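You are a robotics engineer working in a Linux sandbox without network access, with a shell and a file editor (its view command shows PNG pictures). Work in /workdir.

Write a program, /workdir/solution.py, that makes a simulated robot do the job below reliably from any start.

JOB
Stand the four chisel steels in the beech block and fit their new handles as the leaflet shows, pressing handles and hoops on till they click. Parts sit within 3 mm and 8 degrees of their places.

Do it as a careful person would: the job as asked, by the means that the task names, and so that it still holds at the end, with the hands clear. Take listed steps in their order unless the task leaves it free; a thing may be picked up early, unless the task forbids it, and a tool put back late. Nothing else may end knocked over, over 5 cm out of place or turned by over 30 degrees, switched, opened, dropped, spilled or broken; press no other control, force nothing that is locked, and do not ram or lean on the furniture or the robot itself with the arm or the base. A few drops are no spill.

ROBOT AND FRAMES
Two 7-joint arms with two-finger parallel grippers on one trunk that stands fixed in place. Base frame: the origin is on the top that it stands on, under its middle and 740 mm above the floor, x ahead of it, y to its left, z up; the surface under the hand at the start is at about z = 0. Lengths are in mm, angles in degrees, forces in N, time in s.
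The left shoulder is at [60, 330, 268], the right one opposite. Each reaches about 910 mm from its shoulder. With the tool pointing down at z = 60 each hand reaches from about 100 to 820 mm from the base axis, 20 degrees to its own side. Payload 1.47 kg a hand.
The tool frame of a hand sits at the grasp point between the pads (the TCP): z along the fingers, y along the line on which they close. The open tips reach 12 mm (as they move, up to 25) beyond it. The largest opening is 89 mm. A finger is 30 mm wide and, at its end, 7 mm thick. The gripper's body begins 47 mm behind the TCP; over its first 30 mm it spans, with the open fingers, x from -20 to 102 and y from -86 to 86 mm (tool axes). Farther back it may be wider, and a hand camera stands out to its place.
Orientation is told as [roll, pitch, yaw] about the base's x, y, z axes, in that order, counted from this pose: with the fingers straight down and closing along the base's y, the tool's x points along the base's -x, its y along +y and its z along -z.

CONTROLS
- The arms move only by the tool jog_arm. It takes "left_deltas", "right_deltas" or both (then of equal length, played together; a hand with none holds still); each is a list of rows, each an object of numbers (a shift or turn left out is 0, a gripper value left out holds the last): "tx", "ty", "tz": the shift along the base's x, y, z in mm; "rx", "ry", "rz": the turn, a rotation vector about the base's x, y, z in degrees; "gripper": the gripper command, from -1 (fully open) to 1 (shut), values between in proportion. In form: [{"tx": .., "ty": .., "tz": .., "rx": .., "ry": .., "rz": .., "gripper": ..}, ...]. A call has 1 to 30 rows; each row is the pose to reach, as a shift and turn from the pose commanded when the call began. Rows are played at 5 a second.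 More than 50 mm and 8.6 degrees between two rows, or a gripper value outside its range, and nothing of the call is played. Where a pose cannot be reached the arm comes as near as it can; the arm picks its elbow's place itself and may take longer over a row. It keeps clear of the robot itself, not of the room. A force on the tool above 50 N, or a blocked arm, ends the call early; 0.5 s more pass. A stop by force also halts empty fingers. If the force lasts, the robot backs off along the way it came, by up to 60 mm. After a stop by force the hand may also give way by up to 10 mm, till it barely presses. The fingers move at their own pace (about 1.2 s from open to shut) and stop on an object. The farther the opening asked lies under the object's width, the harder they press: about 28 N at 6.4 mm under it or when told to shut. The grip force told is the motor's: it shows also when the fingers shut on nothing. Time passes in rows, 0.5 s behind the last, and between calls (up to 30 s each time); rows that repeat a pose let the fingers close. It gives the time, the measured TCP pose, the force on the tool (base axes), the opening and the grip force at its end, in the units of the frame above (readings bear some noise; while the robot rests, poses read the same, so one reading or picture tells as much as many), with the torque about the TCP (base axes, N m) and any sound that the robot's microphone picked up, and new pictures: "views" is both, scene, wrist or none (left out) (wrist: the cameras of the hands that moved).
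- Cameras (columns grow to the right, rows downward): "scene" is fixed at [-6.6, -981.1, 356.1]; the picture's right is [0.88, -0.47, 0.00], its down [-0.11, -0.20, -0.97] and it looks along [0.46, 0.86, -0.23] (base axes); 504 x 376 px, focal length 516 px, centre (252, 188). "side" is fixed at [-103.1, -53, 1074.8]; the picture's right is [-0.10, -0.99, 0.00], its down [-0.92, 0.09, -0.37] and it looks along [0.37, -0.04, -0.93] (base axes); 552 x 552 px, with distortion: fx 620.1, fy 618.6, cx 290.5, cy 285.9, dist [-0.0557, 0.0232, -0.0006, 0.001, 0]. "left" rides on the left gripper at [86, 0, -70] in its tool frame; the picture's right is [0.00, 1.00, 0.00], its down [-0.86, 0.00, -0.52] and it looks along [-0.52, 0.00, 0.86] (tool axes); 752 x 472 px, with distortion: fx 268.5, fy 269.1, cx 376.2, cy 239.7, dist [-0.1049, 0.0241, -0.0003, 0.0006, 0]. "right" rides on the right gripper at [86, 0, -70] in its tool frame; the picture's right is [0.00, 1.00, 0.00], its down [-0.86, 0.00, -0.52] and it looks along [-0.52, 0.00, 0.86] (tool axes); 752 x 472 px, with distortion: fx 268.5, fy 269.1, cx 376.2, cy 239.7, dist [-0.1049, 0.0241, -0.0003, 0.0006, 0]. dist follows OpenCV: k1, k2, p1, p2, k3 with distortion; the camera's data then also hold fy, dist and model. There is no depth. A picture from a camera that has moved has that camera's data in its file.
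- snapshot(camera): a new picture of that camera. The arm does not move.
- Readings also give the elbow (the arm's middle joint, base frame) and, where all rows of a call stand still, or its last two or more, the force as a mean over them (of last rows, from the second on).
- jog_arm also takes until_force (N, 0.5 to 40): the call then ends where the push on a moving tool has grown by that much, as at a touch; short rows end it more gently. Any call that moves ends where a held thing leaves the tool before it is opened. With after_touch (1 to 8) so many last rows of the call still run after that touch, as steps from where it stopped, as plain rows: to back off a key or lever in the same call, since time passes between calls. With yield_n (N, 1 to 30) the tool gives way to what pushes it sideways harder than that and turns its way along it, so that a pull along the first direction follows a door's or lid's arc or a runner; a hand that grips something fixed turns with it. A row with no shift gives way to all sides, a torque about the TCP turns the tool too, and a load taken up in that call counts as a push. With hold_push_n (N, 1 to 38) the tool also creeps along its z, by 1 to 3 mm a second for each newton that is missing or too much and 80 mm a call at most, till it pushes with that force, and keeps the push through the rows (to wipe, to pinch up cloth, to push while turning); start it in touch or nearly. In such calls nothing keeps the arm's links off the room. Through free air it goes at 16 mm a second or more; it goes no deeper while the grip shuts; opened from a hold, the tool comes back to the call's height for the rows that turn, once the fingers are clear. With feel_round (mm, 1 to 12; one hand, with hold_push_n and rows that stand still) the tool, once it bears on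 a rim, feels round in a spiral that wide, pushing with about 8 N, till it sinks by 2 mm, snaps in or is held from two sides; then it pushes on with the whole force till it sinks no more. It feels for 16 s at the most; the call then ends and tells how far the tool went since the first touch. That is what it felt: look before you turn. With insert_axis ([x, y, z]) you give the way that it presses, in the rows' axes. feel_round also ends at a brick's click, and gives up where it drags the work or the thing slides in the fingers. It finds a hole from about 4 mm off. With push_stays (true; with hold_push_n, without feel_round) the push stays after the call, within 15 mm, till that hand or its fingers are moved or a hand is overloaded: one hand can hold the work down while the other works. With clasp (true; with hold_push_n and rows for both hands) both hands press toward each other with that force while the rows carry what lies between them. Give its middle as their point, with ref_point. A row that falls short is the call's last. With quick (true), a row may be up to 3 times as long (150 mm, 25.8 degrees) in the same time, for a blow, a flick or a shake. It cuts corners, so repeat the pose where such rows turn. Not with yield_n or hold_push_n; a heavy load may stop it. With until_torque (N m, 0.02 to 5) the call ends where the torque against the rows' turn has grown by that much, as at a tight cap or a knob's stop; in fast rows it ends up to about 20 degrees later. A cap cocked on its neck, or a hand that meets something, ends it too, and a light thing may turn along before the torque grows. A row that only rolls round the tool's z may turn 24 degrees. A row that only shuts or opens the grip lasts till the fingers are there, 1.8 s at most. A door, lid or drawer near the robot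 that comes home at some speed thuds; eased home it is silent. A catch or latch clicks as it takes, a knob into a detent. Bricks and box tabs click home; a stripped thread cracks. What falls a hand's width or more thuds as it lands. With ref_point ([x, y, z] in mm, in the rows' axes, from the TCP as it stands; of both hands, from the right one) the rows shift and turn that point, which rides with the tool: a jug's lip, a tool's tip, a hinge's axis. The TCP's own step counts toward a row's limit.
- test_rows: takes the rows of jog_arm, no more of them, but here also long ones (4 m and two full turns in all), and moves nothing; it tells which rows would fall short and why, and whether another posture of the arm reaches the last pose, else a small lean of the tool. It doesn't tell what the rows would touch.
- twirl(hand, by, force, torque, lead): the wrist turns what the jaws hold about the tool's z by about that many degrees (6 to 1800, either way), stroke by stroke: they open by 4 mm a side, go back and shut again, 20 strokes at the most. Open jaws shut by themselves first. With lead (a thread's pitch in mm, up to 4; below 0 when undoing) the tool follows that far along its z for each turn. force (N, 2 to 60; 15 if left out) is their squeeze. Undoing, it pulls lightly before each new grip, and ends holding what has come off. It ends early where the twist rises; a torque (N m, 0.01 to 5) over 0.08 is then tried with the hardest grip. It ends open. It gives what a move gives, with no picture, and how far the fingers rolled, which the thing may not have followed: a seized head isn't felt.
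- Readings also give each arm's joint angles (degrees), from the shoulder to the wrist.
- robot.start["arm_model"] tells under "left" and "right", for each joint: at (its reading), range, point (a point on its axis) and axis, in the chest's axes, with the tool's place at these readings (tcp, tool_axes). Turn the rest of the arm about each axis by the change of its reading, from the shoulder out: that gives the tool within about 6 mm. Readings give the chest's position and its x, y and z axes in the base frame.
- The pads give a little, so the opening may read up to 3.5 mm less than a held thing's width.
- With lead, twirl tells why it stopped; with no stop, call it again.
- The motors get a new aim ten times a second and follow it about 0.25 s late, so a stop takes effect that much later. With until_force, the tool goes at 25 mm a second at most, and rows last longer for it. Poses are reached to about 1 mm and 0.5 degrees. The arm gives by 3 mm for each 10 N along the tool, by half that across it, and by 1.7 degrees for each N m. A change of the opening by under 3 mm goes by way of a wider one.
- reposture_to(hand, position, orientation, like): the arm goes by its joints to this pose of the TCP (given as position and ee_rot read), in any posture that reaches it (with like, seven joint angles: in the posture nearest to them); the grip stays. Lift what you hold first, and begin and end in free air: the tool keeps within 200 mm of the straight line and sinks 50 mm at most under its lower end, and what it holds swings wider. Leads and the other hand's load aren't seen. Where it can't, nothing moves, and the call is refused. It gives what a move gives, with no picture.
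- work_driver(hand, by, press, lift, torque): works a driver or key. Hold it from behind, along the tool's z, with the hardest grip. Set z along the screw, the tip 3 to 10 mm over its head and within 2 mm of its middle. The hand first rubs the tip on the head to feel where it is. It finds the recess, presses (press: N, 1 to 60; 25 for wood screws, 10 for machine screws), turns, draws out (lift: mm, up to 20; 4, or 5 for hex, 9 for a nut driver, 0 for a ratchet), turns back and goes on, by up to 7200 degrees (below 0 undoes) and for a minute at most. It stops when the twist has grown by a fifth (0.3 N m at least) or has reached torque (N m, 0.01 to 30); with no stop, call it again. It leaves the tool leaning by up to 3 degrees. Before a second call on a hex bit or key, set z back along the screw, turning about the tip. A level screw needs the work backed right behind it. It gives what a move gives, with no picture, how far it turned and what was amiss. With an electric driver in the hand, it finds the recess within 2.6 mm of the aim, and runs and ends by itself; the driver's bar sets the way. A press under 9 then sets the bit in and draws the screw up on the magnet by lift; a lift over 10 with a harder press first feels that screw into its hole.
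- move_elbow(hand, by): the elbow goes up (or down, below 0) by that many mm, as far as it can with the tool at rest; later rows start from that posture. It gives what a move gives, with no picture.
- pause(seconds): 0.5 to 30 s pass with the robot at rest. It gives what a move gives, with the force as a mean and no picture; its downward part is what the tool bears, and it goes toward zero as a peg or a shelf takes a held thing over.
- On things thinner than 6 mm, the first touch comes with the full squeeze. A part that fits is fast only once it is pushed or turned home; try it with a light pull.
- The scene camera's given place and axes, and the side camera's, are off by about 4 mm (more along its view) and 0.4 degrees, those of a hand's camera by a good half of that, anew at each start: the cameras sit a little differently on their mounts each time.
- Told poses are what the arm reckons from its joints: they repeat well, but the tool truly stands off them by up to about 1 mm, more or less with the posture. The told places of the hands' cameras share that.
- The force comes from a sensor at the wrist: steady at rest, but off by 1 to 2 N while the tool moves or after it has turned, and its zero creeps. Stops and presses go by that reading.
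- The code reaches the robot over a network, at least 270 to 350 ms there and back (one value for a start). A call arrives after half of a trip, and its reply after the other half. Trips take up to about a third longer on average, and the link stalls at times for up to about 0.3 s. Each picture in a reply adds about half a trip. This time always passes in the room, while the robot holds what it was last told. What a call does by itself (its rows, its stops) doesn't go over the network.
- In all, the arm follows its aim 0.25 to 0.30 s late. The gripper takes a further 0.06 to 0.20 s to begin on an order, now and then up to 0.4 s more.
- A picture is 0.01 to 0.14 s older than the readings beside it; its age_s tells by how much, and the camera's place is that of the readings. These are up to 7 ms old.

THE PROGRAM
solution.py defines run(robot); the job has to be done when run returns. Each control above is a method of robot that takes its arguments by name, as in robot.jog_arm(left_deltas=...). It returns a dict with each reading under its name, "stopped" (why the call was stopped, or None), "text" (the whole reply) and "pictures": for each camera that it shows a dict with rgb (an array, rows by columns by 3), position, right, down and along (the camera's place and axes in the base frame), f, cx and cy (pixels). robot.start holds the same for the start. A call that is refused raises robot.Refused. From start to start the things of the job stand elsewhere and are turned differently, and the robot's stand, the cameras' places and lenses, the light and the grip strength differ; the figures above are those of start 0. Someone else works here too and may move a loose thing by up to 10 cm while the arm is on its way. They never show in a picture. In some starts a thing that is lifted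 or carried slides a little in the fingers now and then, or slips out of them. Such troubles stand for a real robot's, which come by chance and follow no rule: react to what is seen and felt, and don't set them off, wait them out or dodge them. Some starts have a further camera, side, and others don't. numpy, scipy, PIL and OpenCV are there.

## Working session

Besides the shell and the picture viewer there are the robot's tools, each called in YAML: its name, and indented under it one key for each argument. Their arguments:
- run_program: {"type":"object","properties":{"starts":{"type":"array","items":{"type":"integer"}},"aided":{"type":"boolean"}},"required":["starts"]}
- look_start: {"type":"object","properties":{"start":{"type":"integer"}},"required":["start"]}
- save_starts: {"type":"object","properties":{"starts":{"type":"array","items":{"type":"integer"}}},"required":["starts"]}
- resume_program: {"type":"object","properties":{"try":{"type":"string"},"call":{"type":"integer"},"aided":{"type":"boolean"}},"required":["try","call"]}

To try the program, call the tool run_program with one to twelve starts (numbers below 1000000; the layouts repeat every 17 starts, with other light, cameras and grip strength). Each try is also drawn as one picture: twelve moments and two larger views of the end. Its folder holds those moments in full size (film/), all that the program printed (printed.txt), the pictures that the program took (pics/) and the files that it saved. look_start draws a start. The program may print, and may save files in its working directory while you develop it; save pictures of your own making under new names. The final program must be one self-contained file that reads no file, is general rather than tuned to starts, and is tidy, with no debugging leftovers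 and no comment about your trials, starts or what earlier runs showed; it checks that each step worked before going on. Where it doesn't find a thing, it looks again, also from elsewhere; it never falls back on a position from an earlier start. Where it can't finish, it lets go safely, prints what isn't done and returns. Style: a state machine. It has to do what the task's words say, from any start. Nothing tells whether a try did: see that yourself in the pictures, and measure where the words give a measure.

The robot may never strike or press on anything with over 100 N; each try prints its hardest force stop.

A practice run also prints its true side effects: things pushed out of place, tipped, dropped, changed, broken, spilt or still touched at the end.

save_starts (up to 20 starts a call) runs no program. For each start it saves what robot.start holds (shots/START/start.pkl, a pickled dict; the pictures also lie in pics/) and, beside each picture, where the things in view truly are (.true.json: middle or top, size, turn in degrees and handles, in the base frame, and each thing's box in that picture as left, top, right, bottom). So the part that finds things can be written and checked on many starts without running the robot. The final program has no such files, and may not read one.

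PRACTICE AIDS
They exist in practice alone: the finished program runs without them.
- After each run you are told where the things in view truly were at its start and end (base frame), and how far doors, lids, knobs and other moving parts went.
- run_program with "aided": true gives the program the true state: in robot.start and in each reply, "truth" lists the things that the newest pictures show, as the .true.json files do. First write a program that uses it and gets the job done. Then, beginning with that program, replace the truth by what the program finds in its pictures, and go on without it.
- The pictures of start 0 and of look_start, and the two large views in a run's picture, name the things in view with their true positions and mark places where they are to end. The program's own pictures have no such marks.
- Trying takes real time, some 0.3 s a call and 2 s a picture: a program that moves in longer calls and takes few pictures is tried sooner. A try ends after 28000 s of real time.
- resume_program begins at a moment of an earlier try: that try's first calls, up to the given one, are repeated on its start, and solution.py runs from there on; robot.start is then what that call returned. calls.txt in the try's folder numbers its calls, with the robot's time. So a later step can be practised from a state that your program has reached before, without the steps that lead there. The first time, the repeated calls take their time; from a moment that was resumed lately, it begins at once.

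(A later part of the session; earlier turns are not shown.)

```bash
cd /workdir; ls; wc -l src/*.py dev/*.py; cat dev/build.sh; cat solution.py; cat dev/hooks.py
```

```text
__pycache__
dev
main.py
pics
runs
shots
solution.py
src
start0
   102 src/a_head.py
   134 src/b_shapes.py
   130 src/c_dims.py
   243 src/d_view.py
   114 src/e_arm.py
   433 src/f_bench.py
   126 src/g_mover.py
   249 src/h_plan.py
   361 src/i_job.py
    56 dev/base.py
     7 dev/dbg.py
    58 dev/dims.py
    21 dev/geo.py
    97 dev/hooks.py
    10 dev/ls_truth.py
    12 dev/mont.py
    76 dev/off.py
    20 dev/rect.py
     7 dev/t_b2.py
    15 dev/t_block.py
    27 dev/t_cov.py
    15 dev/t_d2.py
    27 dev/t_d3.py
    15 dev/t_dim1.py
    19 dev/t_find.py
    17 dev/t_find2.py
    13 dev/t_gate.py
     9 dev/t_miss.py
    26 dev/t_plan.py
    20 dev/t_route.py
    16 dev/truth.py
  2475 total
#!/bin/bash
cd /workdir; cat src/[a-z]_*.py > main.py
import sys; sys.path.insert(0,'/workdir'); sys.path.insert(0,'/workdir/dev')
import main, hooks
def run(robot):
    S,log,done=hooks.install(main)
    main.run(robot); done()
"""development wrapper: logs to log.txt, saves overlays in dbg/"""
import sys,os,time,pickle,re,inspect,resource,traceback
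sys.path.insert(0,'/workdir/dev')
import numpy as np, cv2
cv2.setNumThreads(1)
def install(M):
    np.set_printoptions(precision=1,suppress=True,linewidth=200)
    os.makedirs('dbg',exist_ok=True); F=open('log.txt','w',buffering=1); S=dict(n=0,t=0,k=0,truth={})
    def log(*a): print(*a,file=F)
    M.print=lambda *a:(log('!!',*a,*([S['last']] if re.search('short of its goal|was stopped',a[0]) else [])),print('#%d'%S['n'],*[x[:110] for x in a]))
    call=M.Mover.call
    def c(self,control,**kw):
        S['n']+=1
        try: r=call(self,control,**kw)
        except M.Setback as e: log(' #%d refused'%S['n'],e); raise
        S['t']=r.get('t',0); h=re.findall(r'heard[^\n]*|out of reach[^\n]*',r['text'])
        name='left' if 'left_deltas' in kw or kw.get('hand')=='left' else 'right'
        S['last']=(name,r[name+'_joint angles'],r[name+'_position'],r[name+'_wrist_force'],[l for l in r['text'].split('\n') if ': [' not in l][:4])
        if r['stopped'] or h or 'until_force' in kw:
            log('   #%d'%S['n'],control,kw.get('until_force',''),'STOP %s'%re.sub(r'stopped in | \(\w+ hand\)|the force on the tool changed.*','',r['stopped'])[:50] if r['stopped'] else '',*h,np.array(r[name+'_position']),'F',np.array(r[name+'_wrist_force']),'w',r[name+'_gripper_width'])
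        if r.get('truth'): S['truth']=r['truth']
        return r
    M.Mover.call=c
    def crop(v,shape,pose,hidden):
        P,px,n,w=[i[0] for i in v.outline(shape,pose[None])]
        if hidden is not None and len(P): w=w*~hidden(P,v.eye)
        if not len(px): return None
        lo=np.clip(px.min(0)-14,0,[700,420]).astype(int); hi=np.clip(px.max(0)+14,lo+20,[752,472]).astype(int); s=min(4,420/max(hi-lo))
        im=cv2.resize(v.rgb[lo[1]:hi[1],lo[0]:hi[0],::-1],None,fx=s,fy=s,interpolation=cv2.INTER_CUBIC); im=(255*(im/255.)**.8).astype(np.uint8)
        for u in ((px[w>.2]-lo+.5)*s-.5): cv2.circle(im,(int(u[0]*16),int(u[1]*16)),12,(0,255,0),-1,cv2.LINE_AA,4)
        return im
    def save(tag,views,shape,pose,hidden,score):
        for j,v in enumerate(views[:2]):
            im=crop(v,shape,pose,hidden)
            if im is None: continue
            cv2.putText(im,'%d %s %.2f'%(S['n'],tag,score),(2,12),0,.42,(0,0,255),1,cv2.LINE_AA); S['k']+=1
            cv2.imwrite('dbg/%03d_%03d_%s.jpg'%(S['n'],S['k'],tag),im)
    def true_near(kind,mid):
        key={'ferrule':'ferrule','handle':'handle','hoop':'hoop'}.get(kind.name,'chisel')
        T=S['truth']; T=T.get('things',[]) if isinstance(T,dict) else T
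        T=[t for t in T if key in t['name']]
        if not T: return ''
        t=min(T,key=lambda t:np.linalg.norm(t['centre']-mid)); d=np.array(t['centre'])-mid
        return 'TRUE%s t%d'%(np.round(d,1),t['tilt']) if np.linalg.norm(d)<40 else ''
    refine=M.refine
    def rf(shape,pose,views,frame,spread,hidden=None,reach=6.0):
        p,sc=refine(shape,pose,views,frame,spread,hidden,reach); who=sys._getframe(1).f_code.co_name
        if who in('measure_seat','is_in_place') or who=='shows' and sc<.36:
            m=M.inverse(frame)@p@M.inverse(pose)@frame
            log('   ',who,'%.2f'%sc,M.origin(m),M.rotation_vector(m),*([M.origin(frame)] if who=='shows' else []))
            if who!='is_in_place': save(who.replace('measure_',''),views,shape,p,hidden,sc)
        return p,sc
    M.refine=rf
    bf=M.best_fit
    def bft(shape,starts,views,frame,spread,hidden=None,reach=6.0):
        p,sc=bf(shape,starts,views,frame,spread,hidden,reach); fr=sys._getframe(1); who=fr.f_code.co_name
        if who=='fit':
            ref=starts[0]; m=M.inverse(frame)@p@M.inverse(ref)@frame; kind=fr.f_locals['kind']; firm=spread[2]<1
            if firm: S['firm']=sc
            if firm or sc>S['firm']+.03:
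                log('    held' if firm else '    LOOSE','%.2f'%sc,M.origin(m),M.rotation_vector(m),true_near(kind,M.Part(kind,p).middle)); save('held' if firm else 'loose',views,shape,p,hidden,sc)
        elif who in('measure_seat','check'):
            m=M.inverse(frame)@p; J=fr.f_locals['self']; kind=J.part.kind if who=='check' else J.bench.stacks[J.size][-1].kind
            log('   ',who,'%.2f'%sc,M.origin(m),'axis',np.degrees(m[:2,2]),true_near(kind,M.Part(kind,p if who=='check' else p@M.shift(z=kind.seat)).middle)); save(who.replace('measure_',''),views,shape,p,hidden,sc)
        return p,sc
    M.best_fit=bft
    fit=M.Bench.fit
    def ft(self,part,views,relief,reach=6.0):
        before=part.middle; sc=fit(self,part,views,relief,reach)
        if sys._getframe(1).f_code.co_name!='is_there':
            log('    fit',part.kind.name,len(views),'%.2f'%sc,part.middle,'d',part.middle-before,'lean %.0f'%M.lean(part.pose),true_near(part.kind,part.middle),*(['flip %.2f'%(refine(part.kind.shape,part.look_alikes()[1],views,M.shift(*part.middle),[2,2,.1,.01,.01,.01],relief.hides,3)[1]+.02)] if part.kind is M.HOOP else [])); save('fit',views,part.kind.shape,part.pose,relief.hides,sc)
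        return sc
    M.Bench.fit=ft
    nm=M.Planner.next_move
    def nmv(self,*a):
        m=nm(self,*a)
        if m:
            tl=lambda T:'%+d'%((180-M.lean(T))*np.sign(T[2,0]+1e-6))
            log('    plan',m.part.kind.name,m.arm.name,'%.1f'%m.cost,'fit' if m.fits else 'PARK %s'%M.origin(m.goal),tl(m.pick),tl(m.goal@m.grasp),'w',m.width,m.opening)
        return m
    M.Planner.next_move=nmv
    def wrap(name):
        f=getattr(M.Job,name)
        def g(self,*a):
            if name in('recover','survey','search_nearby','let_go','finish'): log('#%d t%.0f'%(S['n'],S['t']),name)
            if name=='locate': log('#%d t%.0f locate'%(S['n'],S['t']),self.part.kind.name,self.part.middle,'-> slot',self.size)
            if name in('survey','search_nearby','choose'):
                try: pickle.dump(dict(block=self.bench.block,board=self.bench.board,mounts=[a.mount for a in self.mover.arms],parts=[(p.kind.name,p.pose,p.score,p.size,p.fitted,p.colour) for p in self.bench.parts]),open('dbg/state%03d.pkl'%S['n'],'wb'))
                except Exception: pass
            r=f(self,*a)
            if name in('survey','search_nearby'): log('    found',' '.join('%s(%d,%d,%d)%.2f'%(p.kind.name[:3],*p.middle[:2],M.lean(p.pose),p.score) for p in self.bench.parts if not p.fitted),'missing',[k.name for k in self.bench.missing()])
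            return r
        g.__name__=name; setattr(M.Job,name,g)
    for n in('survey','search_nearby','choose','locate','recover','finish','let_go'):
        if hasattr(M.Job,n): wrap(n)
    def done(): print('calls',S['n'],'t %.0f'%S['t'],'cpu %.0f'%time.process_time(),'MB',resource.getrusage(0).ru_maxrss//1024)
    return S,log,done
```

```bash
cd /workdir; cat src/a_head.py src/c_dims.py src/e_arm.py
```

```text
"""Stand four chisel steels in the beech block and fit their ferrules, handles and hoops.

Things are found by matching edge models to the pictures of the two wrist cameras.
Grasps and paths are planned over a height map of the bench, and a state machine
(class Job) moves one part at a time.  Lengths are in mm, angles in degrees.
"""
import collections
import functools
import itertools

import cv2
import numpy as np
from scipy.spatial.transform import Rotation

# ---------------------------------------------------------------- poses

UP = np.array([0.0, 0.0, 1.0])
POINTING_DOWN = np.diag([-1.0, 1.0, -1.0, 1.0])


def shift(x=0.0, y=0.0, z=0.0):
    """Translations as 4x4 poses; the arguments may be arrays."""
    offset = np.stack(np.broadcast_arrays(x, y, z), -1)
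    poses = np.tile(np.eye(4), offset.shape[:-1] + (1, 1))
    poses[..., :3, 3] = offset
    return poses


def turn(x=0.0, y=0.0, z=0.0):
    """Turns by a rotation vector as 4x4 poses; the arguments may be arrays."""
    vector = np.stack(np.broadcast_arrays(x, y, z), -1)
    poses = np.tile(np.eye(4), vector.shape[:-1] + (1, 1))
    matrices = Rotation.from_rotvec(vector.reshape(-1, 3), degrees=True).as_matrix()
    poses[..., :3, :3] = matrices.reshape(vector.shape[:-1] + (3, 3))
    return poses


def raised(poses, height):
    return shift(z=height) @ poses


def rotation_vector(poses):
    matrices = poses[..., :3, :3]
    vectors = Rotation.from_matrix(matrices.reshape(-1, 3, 3)).as_rotvec(degrees=True)
    return vectors.reshape(matrices.shape[:-1])


def inverse(poses):
    return np.linalg.inv(poses)


def rotated(poses, vectors):
    return vectors @ np.swapaxes(poses[..., :3, :3], -1, -2)


def placed(poses, points):
    return rotated(poses, points) + poses[..., None, :3, 3]


def origin(poses):
    return poses[..., :3, 3]


def length(vectors):
    return np.sqrt(np.einsum("...i,...i", vectors, vectors))


def heading(vectors):
    return np.degrees(np.arctan2(vectors[..., 1], vectors[..., 0]))


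def lean(poses):
    """Angle between a pose's z axis and the vertical."""
    return np.degrees(np.arccos(np.clip(poses[..., 2, 2], -1, 1)))


def aligned(pose, target):
    """A pose brought onto a target's place and axis by the least turn."""
    axis = np.cross(pose[:3, 2], target[:3, 2])
    swing = turn(*np.degrees(np.arcsin(length(axis))) * axis / max(length(axis), 1e-9))
    return shift(*origin(target)) @ swing @ shift(*-origin(pose)) @ pose


def wrapped(angle):
    return (angle + 180) % 360 - 180


def grid(*axes):
    """All combinations of the given values, one a row."""
    return np.array(list(itertools.product(*axes)), float)


def spaced(low, high, step):
    return np.linspace(low, high, int(np.ceil(abs(high - low) / step)) + 1)


def box_points(xs, ys, zs, step):
    """Points on the faces of a box."""
    points = grid(*(spaced(*span, step) for span in (xs, ys, zs)))
    on_face = (points == points.min(0)) | (points == points.max(0))
    return points[on_face.any(1)]


BOARD_TOP, BLOCK_TOP, SLOT_FOOT, RACK_TOP, RACK_FOOT = 12.0, 70.0, 28.0, 54.0, 16.0
BLADE_WIDTHS = (10, 16, 22, 30)
SLOT_Y = (117, 39, -39, -117)
RACK_SLOTS = ((135, 235), (55, 315), (135, 315), (55, 235))


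def slot(y, width):
    return box((-3, 3), (y - width / 2 - 0.6, y + width / 2 + 0.6), (BLOCK_TOP - 1.1, BLOCK_TOP - 1), 3)


BLOCK = Shape(box((-32, 32), (-148, 148), (18, BLOCK_TOP), 8), box((-47.5, 47.5), (-157.5, 157.5), (12, 18), 12),
              *map(slot, SLOT_Y, BLADE_WIDTHS))
BOARD = Shape(box((-120, 180), (-390, 390), (0, BOARD_TOP), 14),
              box((41, 69), (205, 345), (BOARD_TOP, RACK_TOP), 8),
              box((121, 149), (205, 345), (BOARD_TOP, RACK_TOP), 8))

HANDLE_BODY = Turned([(0, 0), (9.4, 0), (9.4, 14.4), (11.9, 14.4), (13.9, 23.5), (12.7, 32), (14.4, 46),
                      (15.3, 57), (15.8, 68), (15.3, 85), (13.6, 100), (11.2, 100), (11.2, 112),
                      (9.8, 114.5), (0, 114.5)], {1: 1, 3: 0.5, 10: 1, 13: 1}, 4)
HOOP_BODY = Turned([(12.8, 0), (13.8, 0), (13.8, 10), (12.7, 12.6), (11.5, 12.6), (11.5, 1.5)],
                   {1: 1, 3: 0.7, 4: 1, 5: 0.5}, 3.5)
FERRULE_BODY = Turned([(3.9, 0), (11.5, 0), (11.5, 16), (10, 16), (10, 1.5), (3.9, 1.5)],
                      {1: 1, 2: 1, 3: 1, 4: 0.4, 5: 1}, 3)
SHANK = Turned([(0, 104), (4.5, 104), (9.4, 108.7), (9.4, 112), (3.3, 112), (3.3, 141.5), (1.3, 144),
                (0, 144)], {2: 0.7, 3: 1, 5: 0.5}, 3)


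def blade(width):
    outline = [(-width / 2, 0), (width / 2, 0), (width / 2, 91), (4.5, 104), (-4.5, 104), (-width / 2, 91)]
    return Faceted([(-2.5, y, z or 11) for y, z in outline], [(2.5, y, z) for y, z in outline], 4, creases=0.3)


class Kind:
    """A sort of part: its shape, how it rests, where it is held and where it belongs.

    lying: its lean when it lies on a level surface.
    warmth: the range in which the log of its red over its blue lies.
    holds: (from height, to height, width, whether round) of the stretches that the pads may bear on.
    seat: the height of its foot over the steel's foot when it is fitted.
    entry: how far above its seat it first meets what it goes on or in.
    """

    def __init__(self, name, shape, lying, warmth, holds, seat, entry, size=None, clicks=False):
        self.name, self.shape, self.lying, self.warmth = name, shape, lying, warmth
        self.holds, self.seat, self.entry, self.size, self.clicks = holds, seat, entry, size, clicks
        self.is_steel = size is not None
        self.points = shape.surface()
        self.height = self.points[:, 2].max()
        self.radius = length(self.points[:, :2]).max()
        self.is_ring = self.height < 20
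        if self.is_ring:
            self.level, self.leaning = self.attitudes([0, 40, lying]), self.attitudes([20, 65])
        else:
            self.level = self.attitudes([lying - 7, lying, lying + 7] + [0] * (not self.is_steel))
            self.leaning = self.attitudes(lying + np.outer((-1, 1), np.arange(14, 64, 8)).ravel())

    def has_warmth(self, warmth):
        return (self.warmth[0] < warmth) & (warmth < self.warmth[1])

    def attitudes(self, tilts):
        """Poses with the middle over the origin and the lowest point at height 0, and points along their undersides."""
        poses, undersides = [], []
        for tilt in tilts:
            pose = turn(y=tilt) @ shift(z=-self.height / 2)
            pose = raised(pose, -placed(pose, self.points)[:, 2].min())
            points = placed(pose, self.points) * (1, 0, 1)
            stations = np.linspace(points[:, 0].min(), points[:, 0].max(), 12)[:, None]
            lowest = (points[:, 2] + 3 * np.abs(points[:, 0] - stations)).argmin(1)
            spins = turn(z=np.arange(0, 360, 30 if self.is_ring else 7.5) if tilt else [0])
            poses.append(spins @ pose)
            undersides.append(placed(spins, points[lowest]))
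        return np.concatenate(poses), np.concatenate(undersides)


STEELS = [Kind(f"{width} mm steel", Shape(blade(width), SHANK), 86, (-9, 0.3),
               [(115, 141, 6.6, True), (55, 90, width, False)], 0, BLOCK_TOP - SLOT_FOOT, size)
          for size, width in enumerate(BLADE_WIDTHS)]
FERRULE = Kind("ferrule", Shape(FERRULE_BODY), 90, (0.2, 9), [(0, 16, 23, True)], 112, 32)
HANDLE = Kind("handle", Shape(HANDLE_BODY), 88, (0.03, 9), [(60, 80, 31.6, True)], 114, 30, clicks=True)
HOOP = Kind("hoop", Shape(HOOP_BODY), 90, (-9, 0.2), [(0, 10, 27.6, True)], 214, 14.5, clicks=True)


def build(size):
    """The kinds of part that make up one chisel, in the leaflet's order."""
    return [STEELS[size], FERRULE, HANDLE, HOOP]


class Part:
    """One loose or fitted part, with its pose as last seen and how well it was seen."""

    def __init__(self, kind, pose, score=0.0):
        self.kind, self.pose, self.score = kind, pose, score
        self.size = kind.size
        self.colour = np.zeros(3)
        self.fitted, self.failures = False, 0

    @property
    def middle(self):
        return placed(self.pose, self.kind.height / 2 * UP[None])[0]

    @property
    def points(self):
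        return placed(self.pose, self.kind.points)

    @property
    def upright(self):
        return lean(self.pose) < 8

    def meets(self, other):
        """Whether the two would take up the same room."""
        if length(self.middle - other.middle) > (self.kind.height + other.kind.height) / 2 + 15:
            return False
        local = placed(inverse(other.pose), self.points[::5])
        inside = (length(local[:, :2]) < other.kind.radius - 2) & (local[:, 2] > 0) & (local[:, 2] < other.kind.height)
        return inside.mean() > 0.12 or length(self.middle - other.middle) < 12

    def look_alikes(self):
        """This pose, and those most easily mistaken for it."""
        if self.kind.is_steel:
            return self.pose @ turn(z=[0] if self.upright else [0, 180, 45, -45, 135, -135])
        half = self.kind.height / 2
        return self.pose @ shift(z=half) @ turn(y=[0, 180]) @ shift(z=-half)

    def read_colour(self, views, hidden):
        """Note its median log colour in the pictures that show it."""
        points = self.points[::7]
        levels = [LOG_LEVELS[sample(view.rgb, view.project(points))][view.sees(points) & ~hidden(points, view.eye)]
                  for view in views]
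        self.colour = np.median(np.vstack(levels + [np.zeros(3)]), axis=0)

# ---------------------------------------------------------------- arms

class Setback(Exception):
    """A step did not go as planned."""


def ball(radius):
    """Points on the lower half of a sphere."""
    rings = [rotated(turn(z=spaced(0, 360, 45)[:-1]) @ turn(y=polar), UP) for polar in (90, 135)]
    return radius * np.vstack(rings + [-UP])


@functools.cache
def hand_points(width):
    """Points (tool frame) on the pads, on the knuckles and on the body of the hand."""
    boxes = finger_boxes(width)
    pads = np.vstack([box_points(*spans, 5) for spans in boxes[:2]])
    knuckles = np.vstack([box_points(*spans, 11) for spans in boxes[2:]])
    body = np.vstack([box_points((-21, 38), (-58, 58), (-77, -47), 15),
                      box_points((-38, 40), (-55, 55), (-150, -77), 16),
                      box_points((38, 104), (-24, 24), (-105, -55), 14),
                      box_points((38, 80), (-15, 15), (-150, -105), 16)])
    return np.vstack([pads, pads * (1, -1, 1)]), np.vstack([knuckles, knuckles * (1, -1, 1)]), body


class Arm:
    """One arm: its latest readings, its kinematics and how its camera truly sits."""

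    def __init__(self, name, start):
        self.name, self.side = name, 1 if name == "left" else -1
        model = start["arm_model"][name]
        chest = shift(*start["chest position"])
        chest[:3, :3] = np.transpose(start["chest axes"])
        self.pivots = placed(chest, np.array(model["point"]))
        self.axes = rotated(chest, np.array(model["axis"]))
        self.axes /= length(self.axes)[:, None]
        self.twists = np.zeros((7, 4, 4))
        self.twists[:, :3, :3] = np.cross(np.eye(3), self.axes[:, None])
        self.twists[:, :3, 3] = np.cross(self.pivots, self.axes)
        self.modelled_at = np.array(model["at"])
        self.limits = np.array(model["range"]).T + [[3], [-3]]
        self.limits[0, 3] = 42
        self.shoulder = self.pivots[0]
        self.mount = np.eye(4)
        self.load = np.zeros((0, 3))
        self.read(start)
        self.modelled_tool = self.tool

    def read(self, reply):
        self.tool = shift(*reply[self.name + "_position"])
        self.tool[:3, :3] = Rotation.from_euler("xyz", reply[self.name + "_ee_rot"], degrees=True).as_matrix()
        self.tool = self.tool @ POINTING_DOWN
        self.joints = np.array(reply[self.name + "_joint angles"])
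        self.width = reply[self.name + "_gripper_width"]

    def forward(self, joints):
        """Tool poses, joint pivots and joint axes for rows of joint angles."""
        angles = np.radians(joints - self.modelled_at)[..., None, None]
        links = np.eye(4) + np.sin(angles) * self.twists + (1 - np.cos(angles)) * (self.twists @ self.twists)
        for k in range(1, 7):
            links[:, k] = links[:, k - 1] @ links[:, k]
        pivots = placed(links, self.pivots[:, None])[:, :, 0]
        return links[:, 6] @ self.modelled_tool, pivots, rotated(links, self.axes[:, None])[:, :, 0]

    def polar(self, tools, last_joint=0.0):
        """Bearing and distance from the shoulder, height, lean (2) and spin of tool poses."""
        offset = origin(tools) - self.shoulder
        bearing = heading(offset)
        local = turn(z=-bearing) @ tools @ POINTING_DOWN
        swing = np.cross(UP, local[..., :3, 2])
        swing *= (lean(local) / np.maximum(length(swing), 1e-9))[..., None]
        spin = heading((turn(-swing[..., 0], -swing[..., 1]) @ local)[..., :3, 0])
        natural = self.side * (last_joint + 180)
        return np.stack([bearing, length(offset[..., :2]), origin(tools)[..., 2],
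                         swing[..., 0], swing[..., 1], natural + wrapped(spin - natural)], -1)

    def tools_at(self, polar):
        bearing, distance, height, swing_x, swing_y, spin = polar.T
        return (shift(*self.shoulder[:2]) @ turn(z=bearing) @ shift(distance, 0, height)
                @ turn(swing_x, swing_y) @ turn(z=spin) @ POINTING_DOWN)

    def postures(self, tools, last_joint=0.0):
        """Joint angles for tool poses, and their strain: 0 when easy, infinite when out of reach."""
        polar = self.polar(tools, last_joint)
        joints = np.tile([0.0, -20, 0, 120, 0, 70, 0], (len(tools), 1))
        joints[:, 0], joints[:, 6] = -self.side * polar[:, 0], self.side * polar[:, 5] - 180
        mobility = np.array([1, 1, 0.3, 1, 1, 1, 1])
        free = np.ones(joints.shape)
        for _ in range(22):
            reached, pivots, axes = self.forward(joints)
            error = np.c_[(origin(tools) - origin(reached)) / 300,
                          np.radians(rotation_vector(tools @ inverse(reached)))]
            jacobian = np.concatenate([np.cross(axes, origin(reached)[:, None] - pivots) / 300, axes], 2)
            weighted = jacobian * (mobility * free)[..., None]
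            pull = np.linalg.solve(np.swapaxes(jacobian, 1, 2) @ weighted + 2e-3 * np.eye(6), error[..., None])
            step = np.degrees(weighted @ pull)[..., 0]
            wanted = joints + step / np.maximum(1, np.abs(step).max(1, keepdims=True) / 25)
            joints = np.clip(wanted, *self.limits)
            free = np.where(wanted == joints, 1, 0.01)
        margin = np.minimum(joints - self.limits[0], self.limits[1] - joints)
        strain = (np.maximum(0, 1 - margin / 22) ** 2).sum(1) * 3 + (joints[:, 2] / 70) ** 2
        strain += 2 * np.maximum(0, 1 - np.abs(joints[:, 5]) / 25)
        return joints, np.where(length(error) < 0.01, strain, np.inf)

    def link_points(self, joints):
        """Points under the forearm and the wrist."""
        tools, pivots, axes = self.forward(joints)
        elbow, wrist, back = pivots[:, 3], pivots[:, 5], -tools[:, :3, 2]
        centres = [elbow + t * (wrist - elbow) for t in (0.25, 0.45, 0.65, 0.85)]
        centres += [wrist + 30 * axes[:, 5], wrist - 30 * axes[:, 5]]
        centres += [origin(tools) + distance * back for distance in (185, 247)]
        return (np.stack(centres, 1)[:, :, None] + ball(52)).reshape(len(joints), -1, 3)
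```

```bash
cd /workdir; cat src/g_mover.py src/h_plan.py
```

```text
# ---------------------------------------------------------------- moving

CARRYING_HEIGHT, TRAVEL_HEIGHT, TRAVEL_MARGIN = 150, 205, 18


def upper_hull(heights):
    """The lowest concave curve that passes over evenly spaced heights."""
    heights = heights.copy()
    for first in range(len(heights) - 2):
        slope = ((heights[first + 1:] - heights[first]) / np.arange(1, len(heights) - first)).max()
        heights[first + 1] = heights[first] + slope
    return heights


def between(first, second, step=45.0, angle=8.0):
    """Poses along the straight way from one pose (left out) to another."""
    offset, vector = origin(second) - origin(first), rotation_vector(second @ inverse(first))
    count = max(1, int(np.ceil(max(length(offset) / step, length(vector) / angle))))
    share = np.arange(1, count + 1)[:, None] / count
    return shift(*(share * offset + origin(first)).T) @ turn(*(share * vector).T) @ shift(*-origin(first)) @ first


class Mover:
    """Drives the robot and keeps the arms' readings up to date."""

    def __init__(self, robot):
        self.robot = robot
        self.arms = [Arm(name, robot.start) for name in ("left", "right")]
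        self.clicks = 0

    def call(self, control, **arguments):
        try:
            reply = getattr(self.robot, control)(**arguments)
        except self.robot.Refused as refusal:
            raise Setback(f"{control} was refused: {refusal}") from refusal
        for arm in self.arms:
            arm.read(reply)
        self.clicks += "snap" in reply["text"]
        return reply

    @staticmethod
    def rows(start, poses, opening=None):
        steps = np.c_[origin(poses) - origin(start), rotation_vector(poses @ inverse(start))]
        grip = {} if opening is None else {"gripper": float(np.clip(1 - opening / 44.5, -1, 1))}
        return [dict(zip(("tx", "ty", "tz", "rx", "ry", "rz"), step), **grip) for step in steps.tolist()]

    def jog(self, arm, poses, opening=None, **options):
        """One call along a few poses; gives the reply, also where it ended early."""
        return self.call("jog_arm", **{arm.name + "_deltas": self.rows(arm.tool, poses, opening)}, **options)

    def follow(self, arm, poses, opening=None, look=False):
        """Go through free air along any number of poses; with look, gives a view from the last."""
        poses = np.concatenate([poses, poses[[-1, -1]]])
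        while len(poses):
            turned = length(rotation_vector(poses[:30] @ inverse(arm.tool))) > 160
            count = turned.argmax() if turned.any() else len(turned)
            batch, poses = poses[:count], poses[count:]
            reply = self.jog(arm, batch, opening, views="wrist" if look and not len(poses) else "none")
            if reply["stopped"]:
                raise Setback(f"the {arm.name} arm was stopped: {reply['stopped']}")
            miss = inverse(batch[-1]) @ arm.tool
            if length(origin(miss)) > 4 or length(rotation_vector(miss)) > 2:
                raise Setback(f"the {arm.name} arm fell short of its goal")
        return View(reply["pictures"][arm.name], arm) if look else None

    def slide(self, arm, goal, opening=None, look=False, step=30.0):
        return self.follow(arm, between(arm.tool, goal, step), opening, look)

    def grip(self, arm, opening):
        reply = self.jog(arm, np.array([arm.tool] * 3), opening, views="none")
        if reply["stopped"]:
            raise Setback(f"the {arm.name} fingers were stopped: {reply['stopped']}")

    def press(self, arm, goal, force):
        """Go slowly to a pose, or until the push has grown by a force; gives the way that is left."""
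        poses = between(arm.tool, goal, max(2.5, length(origin(goal) - origin(arm.tool)) / 27))
        self.jog(arm, np.concatenate([poses, poses[-1:]]), until_force=force, views="none")
        return length(origin(goal) - origin(arm.tool))

    def route(self, arm, goal, relief):
        """Poses that lead up, over what is in the way, and down to the goal."""
        start, end = arm.polar(arm.tool[None], arm.joints[6])[0], arm.polar(goal[None])[0]
        share = np.linspace(0, 1, 41)
        hand = np.vstack([points[::3] for points in hand_points(89)] + [arm.load[::9]])
        far = length(origin(goal) - origin(arm.tool)) > 150
        lowest = far * (CARRYING_HEIGHT if len(arm.load) else TRAVEL_HEIGHT)
        for bulge in (0, 40, -40, 90, -90, 160):
            polar = start + share[:, None] * (end - start)
            polar[:, 1] += bulge * np.sin(np.pi * share)
            needed = polar[:, 2] + relief.overlap(placed(arm.tools_at(polar), hand), TRAVEL_MARGIN) + 14
            polar[:, 2] = upper_hull(np.maximum(polar[:, 2], np.maximum(needed, lowest)))
            tools = arm.tools_at(polar)
            joints, strain = arm.postures(tools[4:-4:2], arm.joints[6] * (1 - share[4:-4:2]))
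            if np.isfinite(strain).all() and (relief.overlap(arm.link_points(joints), 12) < -9).all():
                steps = np.maximum(length(np.diff(origin(tools), axis=0)) / 44,
                                   length(rotation_vector(tools[1:] @ inverse(tools[:-1]))) / 7.5)
                spent = np.r_[0, np.cumsum(steps + 1e-6)]
                stops = spaced(0, spent[-1], 1)[1:]
                across = arm.tools_at(np.stack([np.interp(stops, spent, column) for column in polar.T], 1))
                up = [between(arm.tool, tools[0]), tools[:1]] if polar[0, 2] > start[2] + 1 else []
                down = [tools[-1:], between(tools[-1], goal, 30)] if polar[-1, 2] > end[2] + 1 else []
                return np.concatenate(up + [across] + down)
        raise Setback(f"no way found for the {arm.name} arm")

    def travel(self, arm, goal, relief, opening=None, look=False):
        """Bring one arm to a pose, with the other one out of the way."""
        for other in self.arms:
            if other is not arm:
                self.park(other, relief)
        view = self.follow(arm, self.route(arm, goal, relief), opening, look)
        self.lift_elbow(arm)
        return view

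    def lift_elbow(self, arm):
        """Bring a sagging elbow up to where the planner reckons with it."""
        planned, strain = arm.postures(arm.tool[None], arm.joints[6])
        elbows = arm.forward(np.array([planned[0], arm.joints]))[1][:, 3, 2]
        if np.isfinite(strain[0]) and elbows[0] - elbows[1] > 20:
            self.call("move_elbow", hand=arm.name, by=float(elbows[0] - elbows[1]))

    def park(self, arm, relief):
        spot = arm.tools_at(np.array([[58.0 * arm.side, 370, 400, 0, 0, 110 * arm.side]]))[0]
        if length(origin(spot) - origin(arm.tool)) > 20:
            self.follow(arm, self.route(arm, spot, relief))


# ---------------------------------------------------------------- planning

LOOKING_HEIGHT, TIP_CLEARANCE, EASY, AWKWARD = 178, 2.2, 8, 22
SPINS = np.arange(0, 360, 15)
CAMERA = np.array([[86.0, 0.0, -70.0]])

Move = collections.namedtuple("Move", "cost part arm pick grasp width opening goal fits")


def radius_by_height(points):
    """The outline that points sweep out round the z axis, as a function of height."""
    radii = np.zeros(1000)
    np.maximum.at(radii, np.round(points[:, 2]).astype(int) + 500, length(points[:, :2]))
    radii = np.maximum(radii, np.minimum(np.roll(radii, 1), np.roll(radii, -1)))
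    return lambda heights: radii[np.round(heights).astype(int) + 500]


class Hold:
    """The ways to hold a part by one stretch of it: tool poses in its frame, before any roll about its axis."""

    def __init__(self, kind, low, high, width, is_round):
        self.width, self.rolls = width, SPINS if is_round else (-8, 0, 8, 172, 180, 188)
        half, tip, step = (high - low) / 2, fingertip(width), 2.5 if kind is HANDLE else 1.25
        tilt, aside, depth = grid(SPINS, spaced(-12 - half, 12 + half, 2 * step), spaced(-half, half + 14, step)).T
        tools = shift(z=low + half) @ turn(y=tilt) @ POINTING_DOWN @ shift(aside, 0, depth - tip)
        x, _, z = np.moveaxis(placed(inverse(tools), spaced(low, high, 1)[:, None] * UP), -1, 0)
        inside = np.minimum(15 - np.abs(x), np.minimum(tip - z, z - tip + 36))
        borne = np.clip(inside / 4 + 0.5, 0, 1).mean(1) * 2 * half
        face = grid(spaced(-17, 17, 4), [width / 2], spaced(tip - 66, tip + 2, 4))

        def clear_of(points, slack):
            outline, faces = radius_by_height(points), (placed(some, face) for some in np.array_split(tools, 24))
            return np.concatenate([(length(some[..., :2]) + slack > outline(some[..., 2])).all(1) for some in faces])

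        keep = (borne > (4.5 if kind.is_ring else 7)) & clear_of(kind.points, 0.7)
        below = [other.points + (other.seat - kind.seat) * UP for other in build(3) if other.seat < kind.seat]
        self.tools, self.tilt = tools[keep], tilt[keep]
        self.suits_seat = clear_of(np.vstack(below + [0 * UP]), 0)[keep]
        self.cost = (2 * min(2 * half, 20) / borne[keep].clip(0, 20) - 2
                     + 0.1 * (8 - inside[keep].clip(0, 8).mean(1)) + (aside[keep] / 40) ** 2)
        self.lever = abs(low + half - 0.45 * kind.height)
        self.corners = grid((-15, 15), (-width / 2 - 8, width / 2 + 8), [tip])


@functools.cache
def holds_of(kind):
    return [Hold(kind, *stretch) for stretch in kind.holds]


def tilt_cost(tools):
    """What it costs to hold the tool off the vertical, and to close it along a slope."""
    tilt, slope = 180 - lean(tools), np.degrees(np.arcsin(np.abs(tools[..., 2, 1]).clip(0, 1)))
    return np.where((tilt < 68) & (slope < 22), (tilt / 45) ** 4 + tilt / 25 + (slope / 12) ** 2, np.inf)


def crowding(tools, width, opening, others, everything):
    """0 where the hand has room to spare round a part, more where it is tight, infinite where it would touch."""
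    pads, knuckles, body = hand_points(round(opening))
    pads = np.vstack([pads, hand_points(round(width))[0][::2]])
    cost = np.zeros(len(tools))
    for points, relief, margin, above, wish in ((pads, others, 2, TIP_CLEARANCE, 6), (body, everything, 8, 7, 16),
                                                (knuckles, others, 6, 5, 12)):
        free = np.isfinite(cost)
        points = placed(tools[free], points)
        tight = relief.overlap(points, wish) > 0
        cost[free] += np.where(relief.overlap(points, margin) < -above, tight, np.inf)
    return cost


def reach_cost(arm, tools, relief):
    """The strain of holding the tool at some poses and a hand's width over them."""
    joints, strain = arm.postures(np.concatenate([tools, raised(tools, 80)]))
    strain[relief.overlap(arm.link_points(joints), 12) > -9] = np.inf
    return strain.reshape(2, -1).max(0)


def clear_above(tools, relief, floor=0):
    """Tool poses, raised as far as it takes to keep the open hand well over the relief and over a height."""
    points = placed(tools, np.vstack([points[::3] for points in hand_points(89)]))
    rise = np.maximum(relief.overlap(points, 20) + 20, floor - points[..., 2].min(-1))
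    return raised(tools, np.maximum(rise, 0))


class Planner:
    """Chooses viewpoints, grasps and places to set things down."""

    def __init__(self, bench, arms):
        self.bench, self.arms = bench, arms

    def nearest_arm(self, point):
        return min(self.arms, key=lambda arm: length(point - arm.shoulder))

    def viewpoint(self, points, arm, earlier=()):
        """A tool pose from which the arm's camera shows some points well, and from another side than before."""
        relief, middle = self.bench.hazards(), points.mean(0)
        yaw, pitch, aside = grid(SPINS[::2], (-20, 0, 25), (-50, 0, 50)).T
        tools = shift(*middle) @ turn(z=yaw) @ turn(y=pitch) @ POINTING_DOWN @ shift(-aside, 0, -100)
        tools = clear_above(tools, relief, LOOKING_HEIGHT)
        eyes = placed(tools, CAMERA)
        around = self.bench.relief([part for part in self.bench.parts if length(part.middle - middle) < 15])
        shown = ~around.hides(points[::len(points) // 30 + 1], eyes)
        x, _, z = (placed(inverse(tools), middle[None]) - CAMERA)[:, 0].T
        sights = (eyes[:, 0] - middle) / length(eyes[:, 0] - middle)[:, None]
        cost = (6 * (1 - shown.mean(1)) + length(eyes[:, 0] - middle) / 60 + reach_cost(arm, tools, relief)
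                + ((np.degrees(np.arctan2(-x, z)) - 25) / 25) ** 2 + ((sights[:, 2] - 0.85) / 0.15) ** 2
                + self.spin_cost(arm, tools, arm.tool[None]))
        for view in earlier:
            cost += 12 * np.maximum(0, sights @ (view.eye - middle) / length(view.eye - middle) - 0.7)
        if not np.isfinite(cost.min()):
            raise Setback("no viewpoint is within reach")
        return tools[cost.argmin()]

    @staticmethod
    def spin_cost(arm, tools, before):
        return np.abs(arm.polar(tools)[:, 5] - arm.polar(before)[:, 5]) / 400

    def picks(self, part, attitude, fitting):
        """Grasps with room where a part is, that suit the attitude in which it is to be let go.

        Gives rows of (cost, tool pose, grasp, width, opening, how far the part has to fall in the end).
        """
        under = [other for other in self.bench.parts if other.fitted and length((other.middle - part.middle)[:2]) < 12]
        others = self.bench.relief([part] + under)
        kind, everything, rows = part.kind, Relief(part.points, others), []
        foot = placed(attitude, kind.points)[:, 2].min()
        for hold in holds_of(kind):
            fall = np.maximum(0, foot + TIP_CLEARANCE + 0.1 - placed(attitude @ hold.tools, hold.corners)[..., 2].min(1))
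            fall *= not fitting
            base = hold.cost + fall / 4 + tilt_cost(attitude @ hold.tools) + hold.lever * lean(part.pose) / 5000
            base[(fall > 13) | ~hold.suits_seat & bool(fitting or under)] = np.inf
            usable = np.flatnonzero(np.isfinite(base))
            for roll, spare in itertools.product(hold.rolls, (16, 9)):
                rolled = turn(z=roll) @ hold.tools[usable]
                tools = part.pose @ rolled
                cost = base[usable] + tilt_cost(tools) + (spare < 10) * 1.2
                cost += kind.is_steel * abs(np.sin(np.radians(roll)))
                cost[others.overlap(placed(tools, hold.corners), 0) > -TIP_CLEARANCE] = np.inf
                for tilt in np.unique(hold.tilt[usable][np.isfinite(cost)]):
                    group = np.flatnonzero(np.isfinite(cost) & (hold.tilt[usable] == tilt))
                    group = group[np.argsort(cost[group])]
                    group = np.r_[group[:3], group[3::len(group) // 14 + 1]]
                    total = cost[group] + crowding(tools[group], hold.width, hold.width + spare, others, everything)
                    best = group[total.argmin()]
                    grasp = rolled[best] if kind.is_steel else hold.tools[usable[best]]
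                    rows.append((total.min(), tools[best], grasp, hold.width, hold.width + spare, fall[usable[best]]))
        return sorted((row for row in rows if np.isfinite(row[0])), key=lambda row: row[0])

    def best_move(self, part, goals, goal_costs, favourite, stack=None):
        """The best way to bring a part to one of some goal poses that lean alike, or None.

        stack: the parts that it is fitted onto; None where it is only set down.
        """
        fits = stack is not None
        others, beside = self.bench.relief([part]), self.bench.relief([part] + (stack or []))
        picks = self.picks(part, goals[0], fits) if np.isfinite(goal_costs).any() else []
        if not picks:
            return None
        costs, tools = (np.array([row[item] for row in picks]) for item in (0, 1))
        ranked = [(cost, arm, row) for arm in self.arms
                  for cost, row in zip(costs + reach_cost(arm, tools, others) + (arm is not favourite)
                                       + self.spin_cost(arm, tools, arm.tool[None]), picks) if np.isfinite(cost)]
        standing = placed(goals[::len(SPINS)], part.kind.points).reshape(-1, 3)
        everything, best = Relief(standing, others) if lean(goals[0]) < 8 else others, None
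        for cost, arm, (_, pick, grasp, width, opening, fall) in sorted(ranked, key=lambda item: item[0])[:120]:
            if best and cost + goal_costs.min() > best.cost - 0.4:
                break
            tools = raised(goals, fall) @ grasp
            total = goal_costs + crowding(tools, width, opening, beside, everything)
            free = np.argsort(total)[:min(48, np.isfinite(total).sum())]
            if len(free):
                total = (cost + total[free] + reach_cost(arm, tools[free], others)
                         + self.spin_cost(arm, tools[free], pick[None]))
                if total.min() < (best.cost if best else np.inf):
                    best = Move(total.min(), part, arm, pick, grasp, width, opening, goals[free[total.argmin()]], fits)
        return best

    def fitting(self, part, size, arm):
        """The best way to fit a part to a chisel; a steel is to show its bevel to the robot."""
        spins = np.array([0, 180]) if part.kind.is_steel else SPINS
        return self.best_move(part, self.bench.seat(size) @ turn(z=spins), spins * part.kind.is_steel / 10, arm,
                              self.bench.stacks[size])

    def free_spots(self, part, relief, shunned):
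        """Level places on the board with room round them and away from some points, and what they cost."""
        spots = placed(self.bench.board, grid(np.arange(-95, 156, 10), np.arange(-360, 361, 10), [BOARD_TOP]))
        near, tall = relief.room(spots, BOARD_TOP + 1), relief.room(spots, 40)
        costs = (np.maximum(0, 50 - near) / 10 + np.maximum(0, 100 - tall) / 40 + length(spots - part.middle) / 400
                 + 3 * (length(spots - part.middle) < 50))
        usable, chosen = (near > 28) & (length(spots[:, None] - shunned) > 150).all(1), []
        for index in np.argsort(costs):
            if usable[index] and len(chosen) < 14 and (length(spots[chosen] - spots[index]) > 40).all():
                chosen.append(index)
        return spots[chosen], costs[chosen]

    def parking(self, part, attitude, arm, shunned=np.zeros((0, 3))):
        """The best way to set a part down on a free spot; laid down, it must leave room for a slanting grasp."""
        relief, kind = self.bench.relief([part]), part.kind
        spots, costs = self.free_spots(part, relief, shunned)
        if not len(spots):
            return None
        attitude = attitude @ shift(z=-kind.height / 2)
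        attitude = raised(attitude, -placed(attitude, kind.points)[:, 2].min())
        goals = (shift(*spots.T)[:, None] @ turn(z=SPINS) @ attitude).reshape(-1, 4, 4)
        points, costs = placed(goals, kind.points[::23]), np.repeat(costs, len(SPINS))
        costs[(relief.overlap(points, 12) > 1) | (self.bench.floor(points) == 0).any(1)] = np.inf
        if lean(attitude) > 45:
            low, high, width, _ = kind.holds[0]
            tools = (shift(*placed(goals, (low + high) / 2 * UP[None])[:, 0, :2].T, BOARD_TOP + 34)
                     @ turn(z=heading(goals[:, :3, 2])) @ turn(y=45) @ POINTING_DOWN)
            costs += crowding(tools, width, width + 16, relief, relief)
            costs += np.min([reach_cost(each, tools, relief) for each in self.arms], axis=0)
        return self.best_move(part, goals, costs, arm)

    def direct(self, part, size, arm):
        """The best way to fit a part, or to set it down so that it can be fitted; its cost includes what follows."""
        kind, options = part.kind, []
        if part.upright or kind is not HOOP:
            options.append((self.fitting(part, size, arm), 0))
        if not (options and options[0][0] and options[0][0].cost < EASY):
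            lying = turn(y=kind.lying)
            if kind.is_steel:
                options += [(self.parking(part, lying @ turn(z=face), arm), 9) for face in (0, 180)]
            else:
                options.append((self.parking(part, np.eye(4), arm), 4))
                if lean(part.pose) > 60:
                    options += [(self.parking(part, side, arm), 9 + 9 * kind.is_ring) for side in (lying, inverse(lying))]
        return cheapest(move._replace(cost=move.cost + later) for move, later in options if move)

    def next_move(self, part, size, arm):
        """The best next move toward fitting a part; that may be to put a neighbour out of the way."""
        options = [self.direct(part, size, arm)]
        if not options[0] or options[0].cost > AWKWARD:
            gaps = {other: length(part.points[::5] - other.middle).min() for other in self.bench.loose()
                    if other is not part and not other.kind.is_steel}
            for other in sorted((other for other in gaps if gaps[other] < 120), key=gaps.get)[:3]:
                self.bench.parts.remove(other)
                freed = self.direct(part, size, arm)
                self.bench.parts.append(other)
                attitude = turn(y=other.kind.lying * (lean(other.pose) > 60))
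                aside = (freed or not options[0]) and self.parking(other, attitude, arm, part.middle[None])
                if aside:
                    options.append(aside._replace(cost=aside.cost + 5 + (freed.cost if freed else 99 + gaps[other])))
        return cheapest(options)


def cheapest(moves):
    return min(filter(None, moves), key=lambda move: move.cost, default=None)
```

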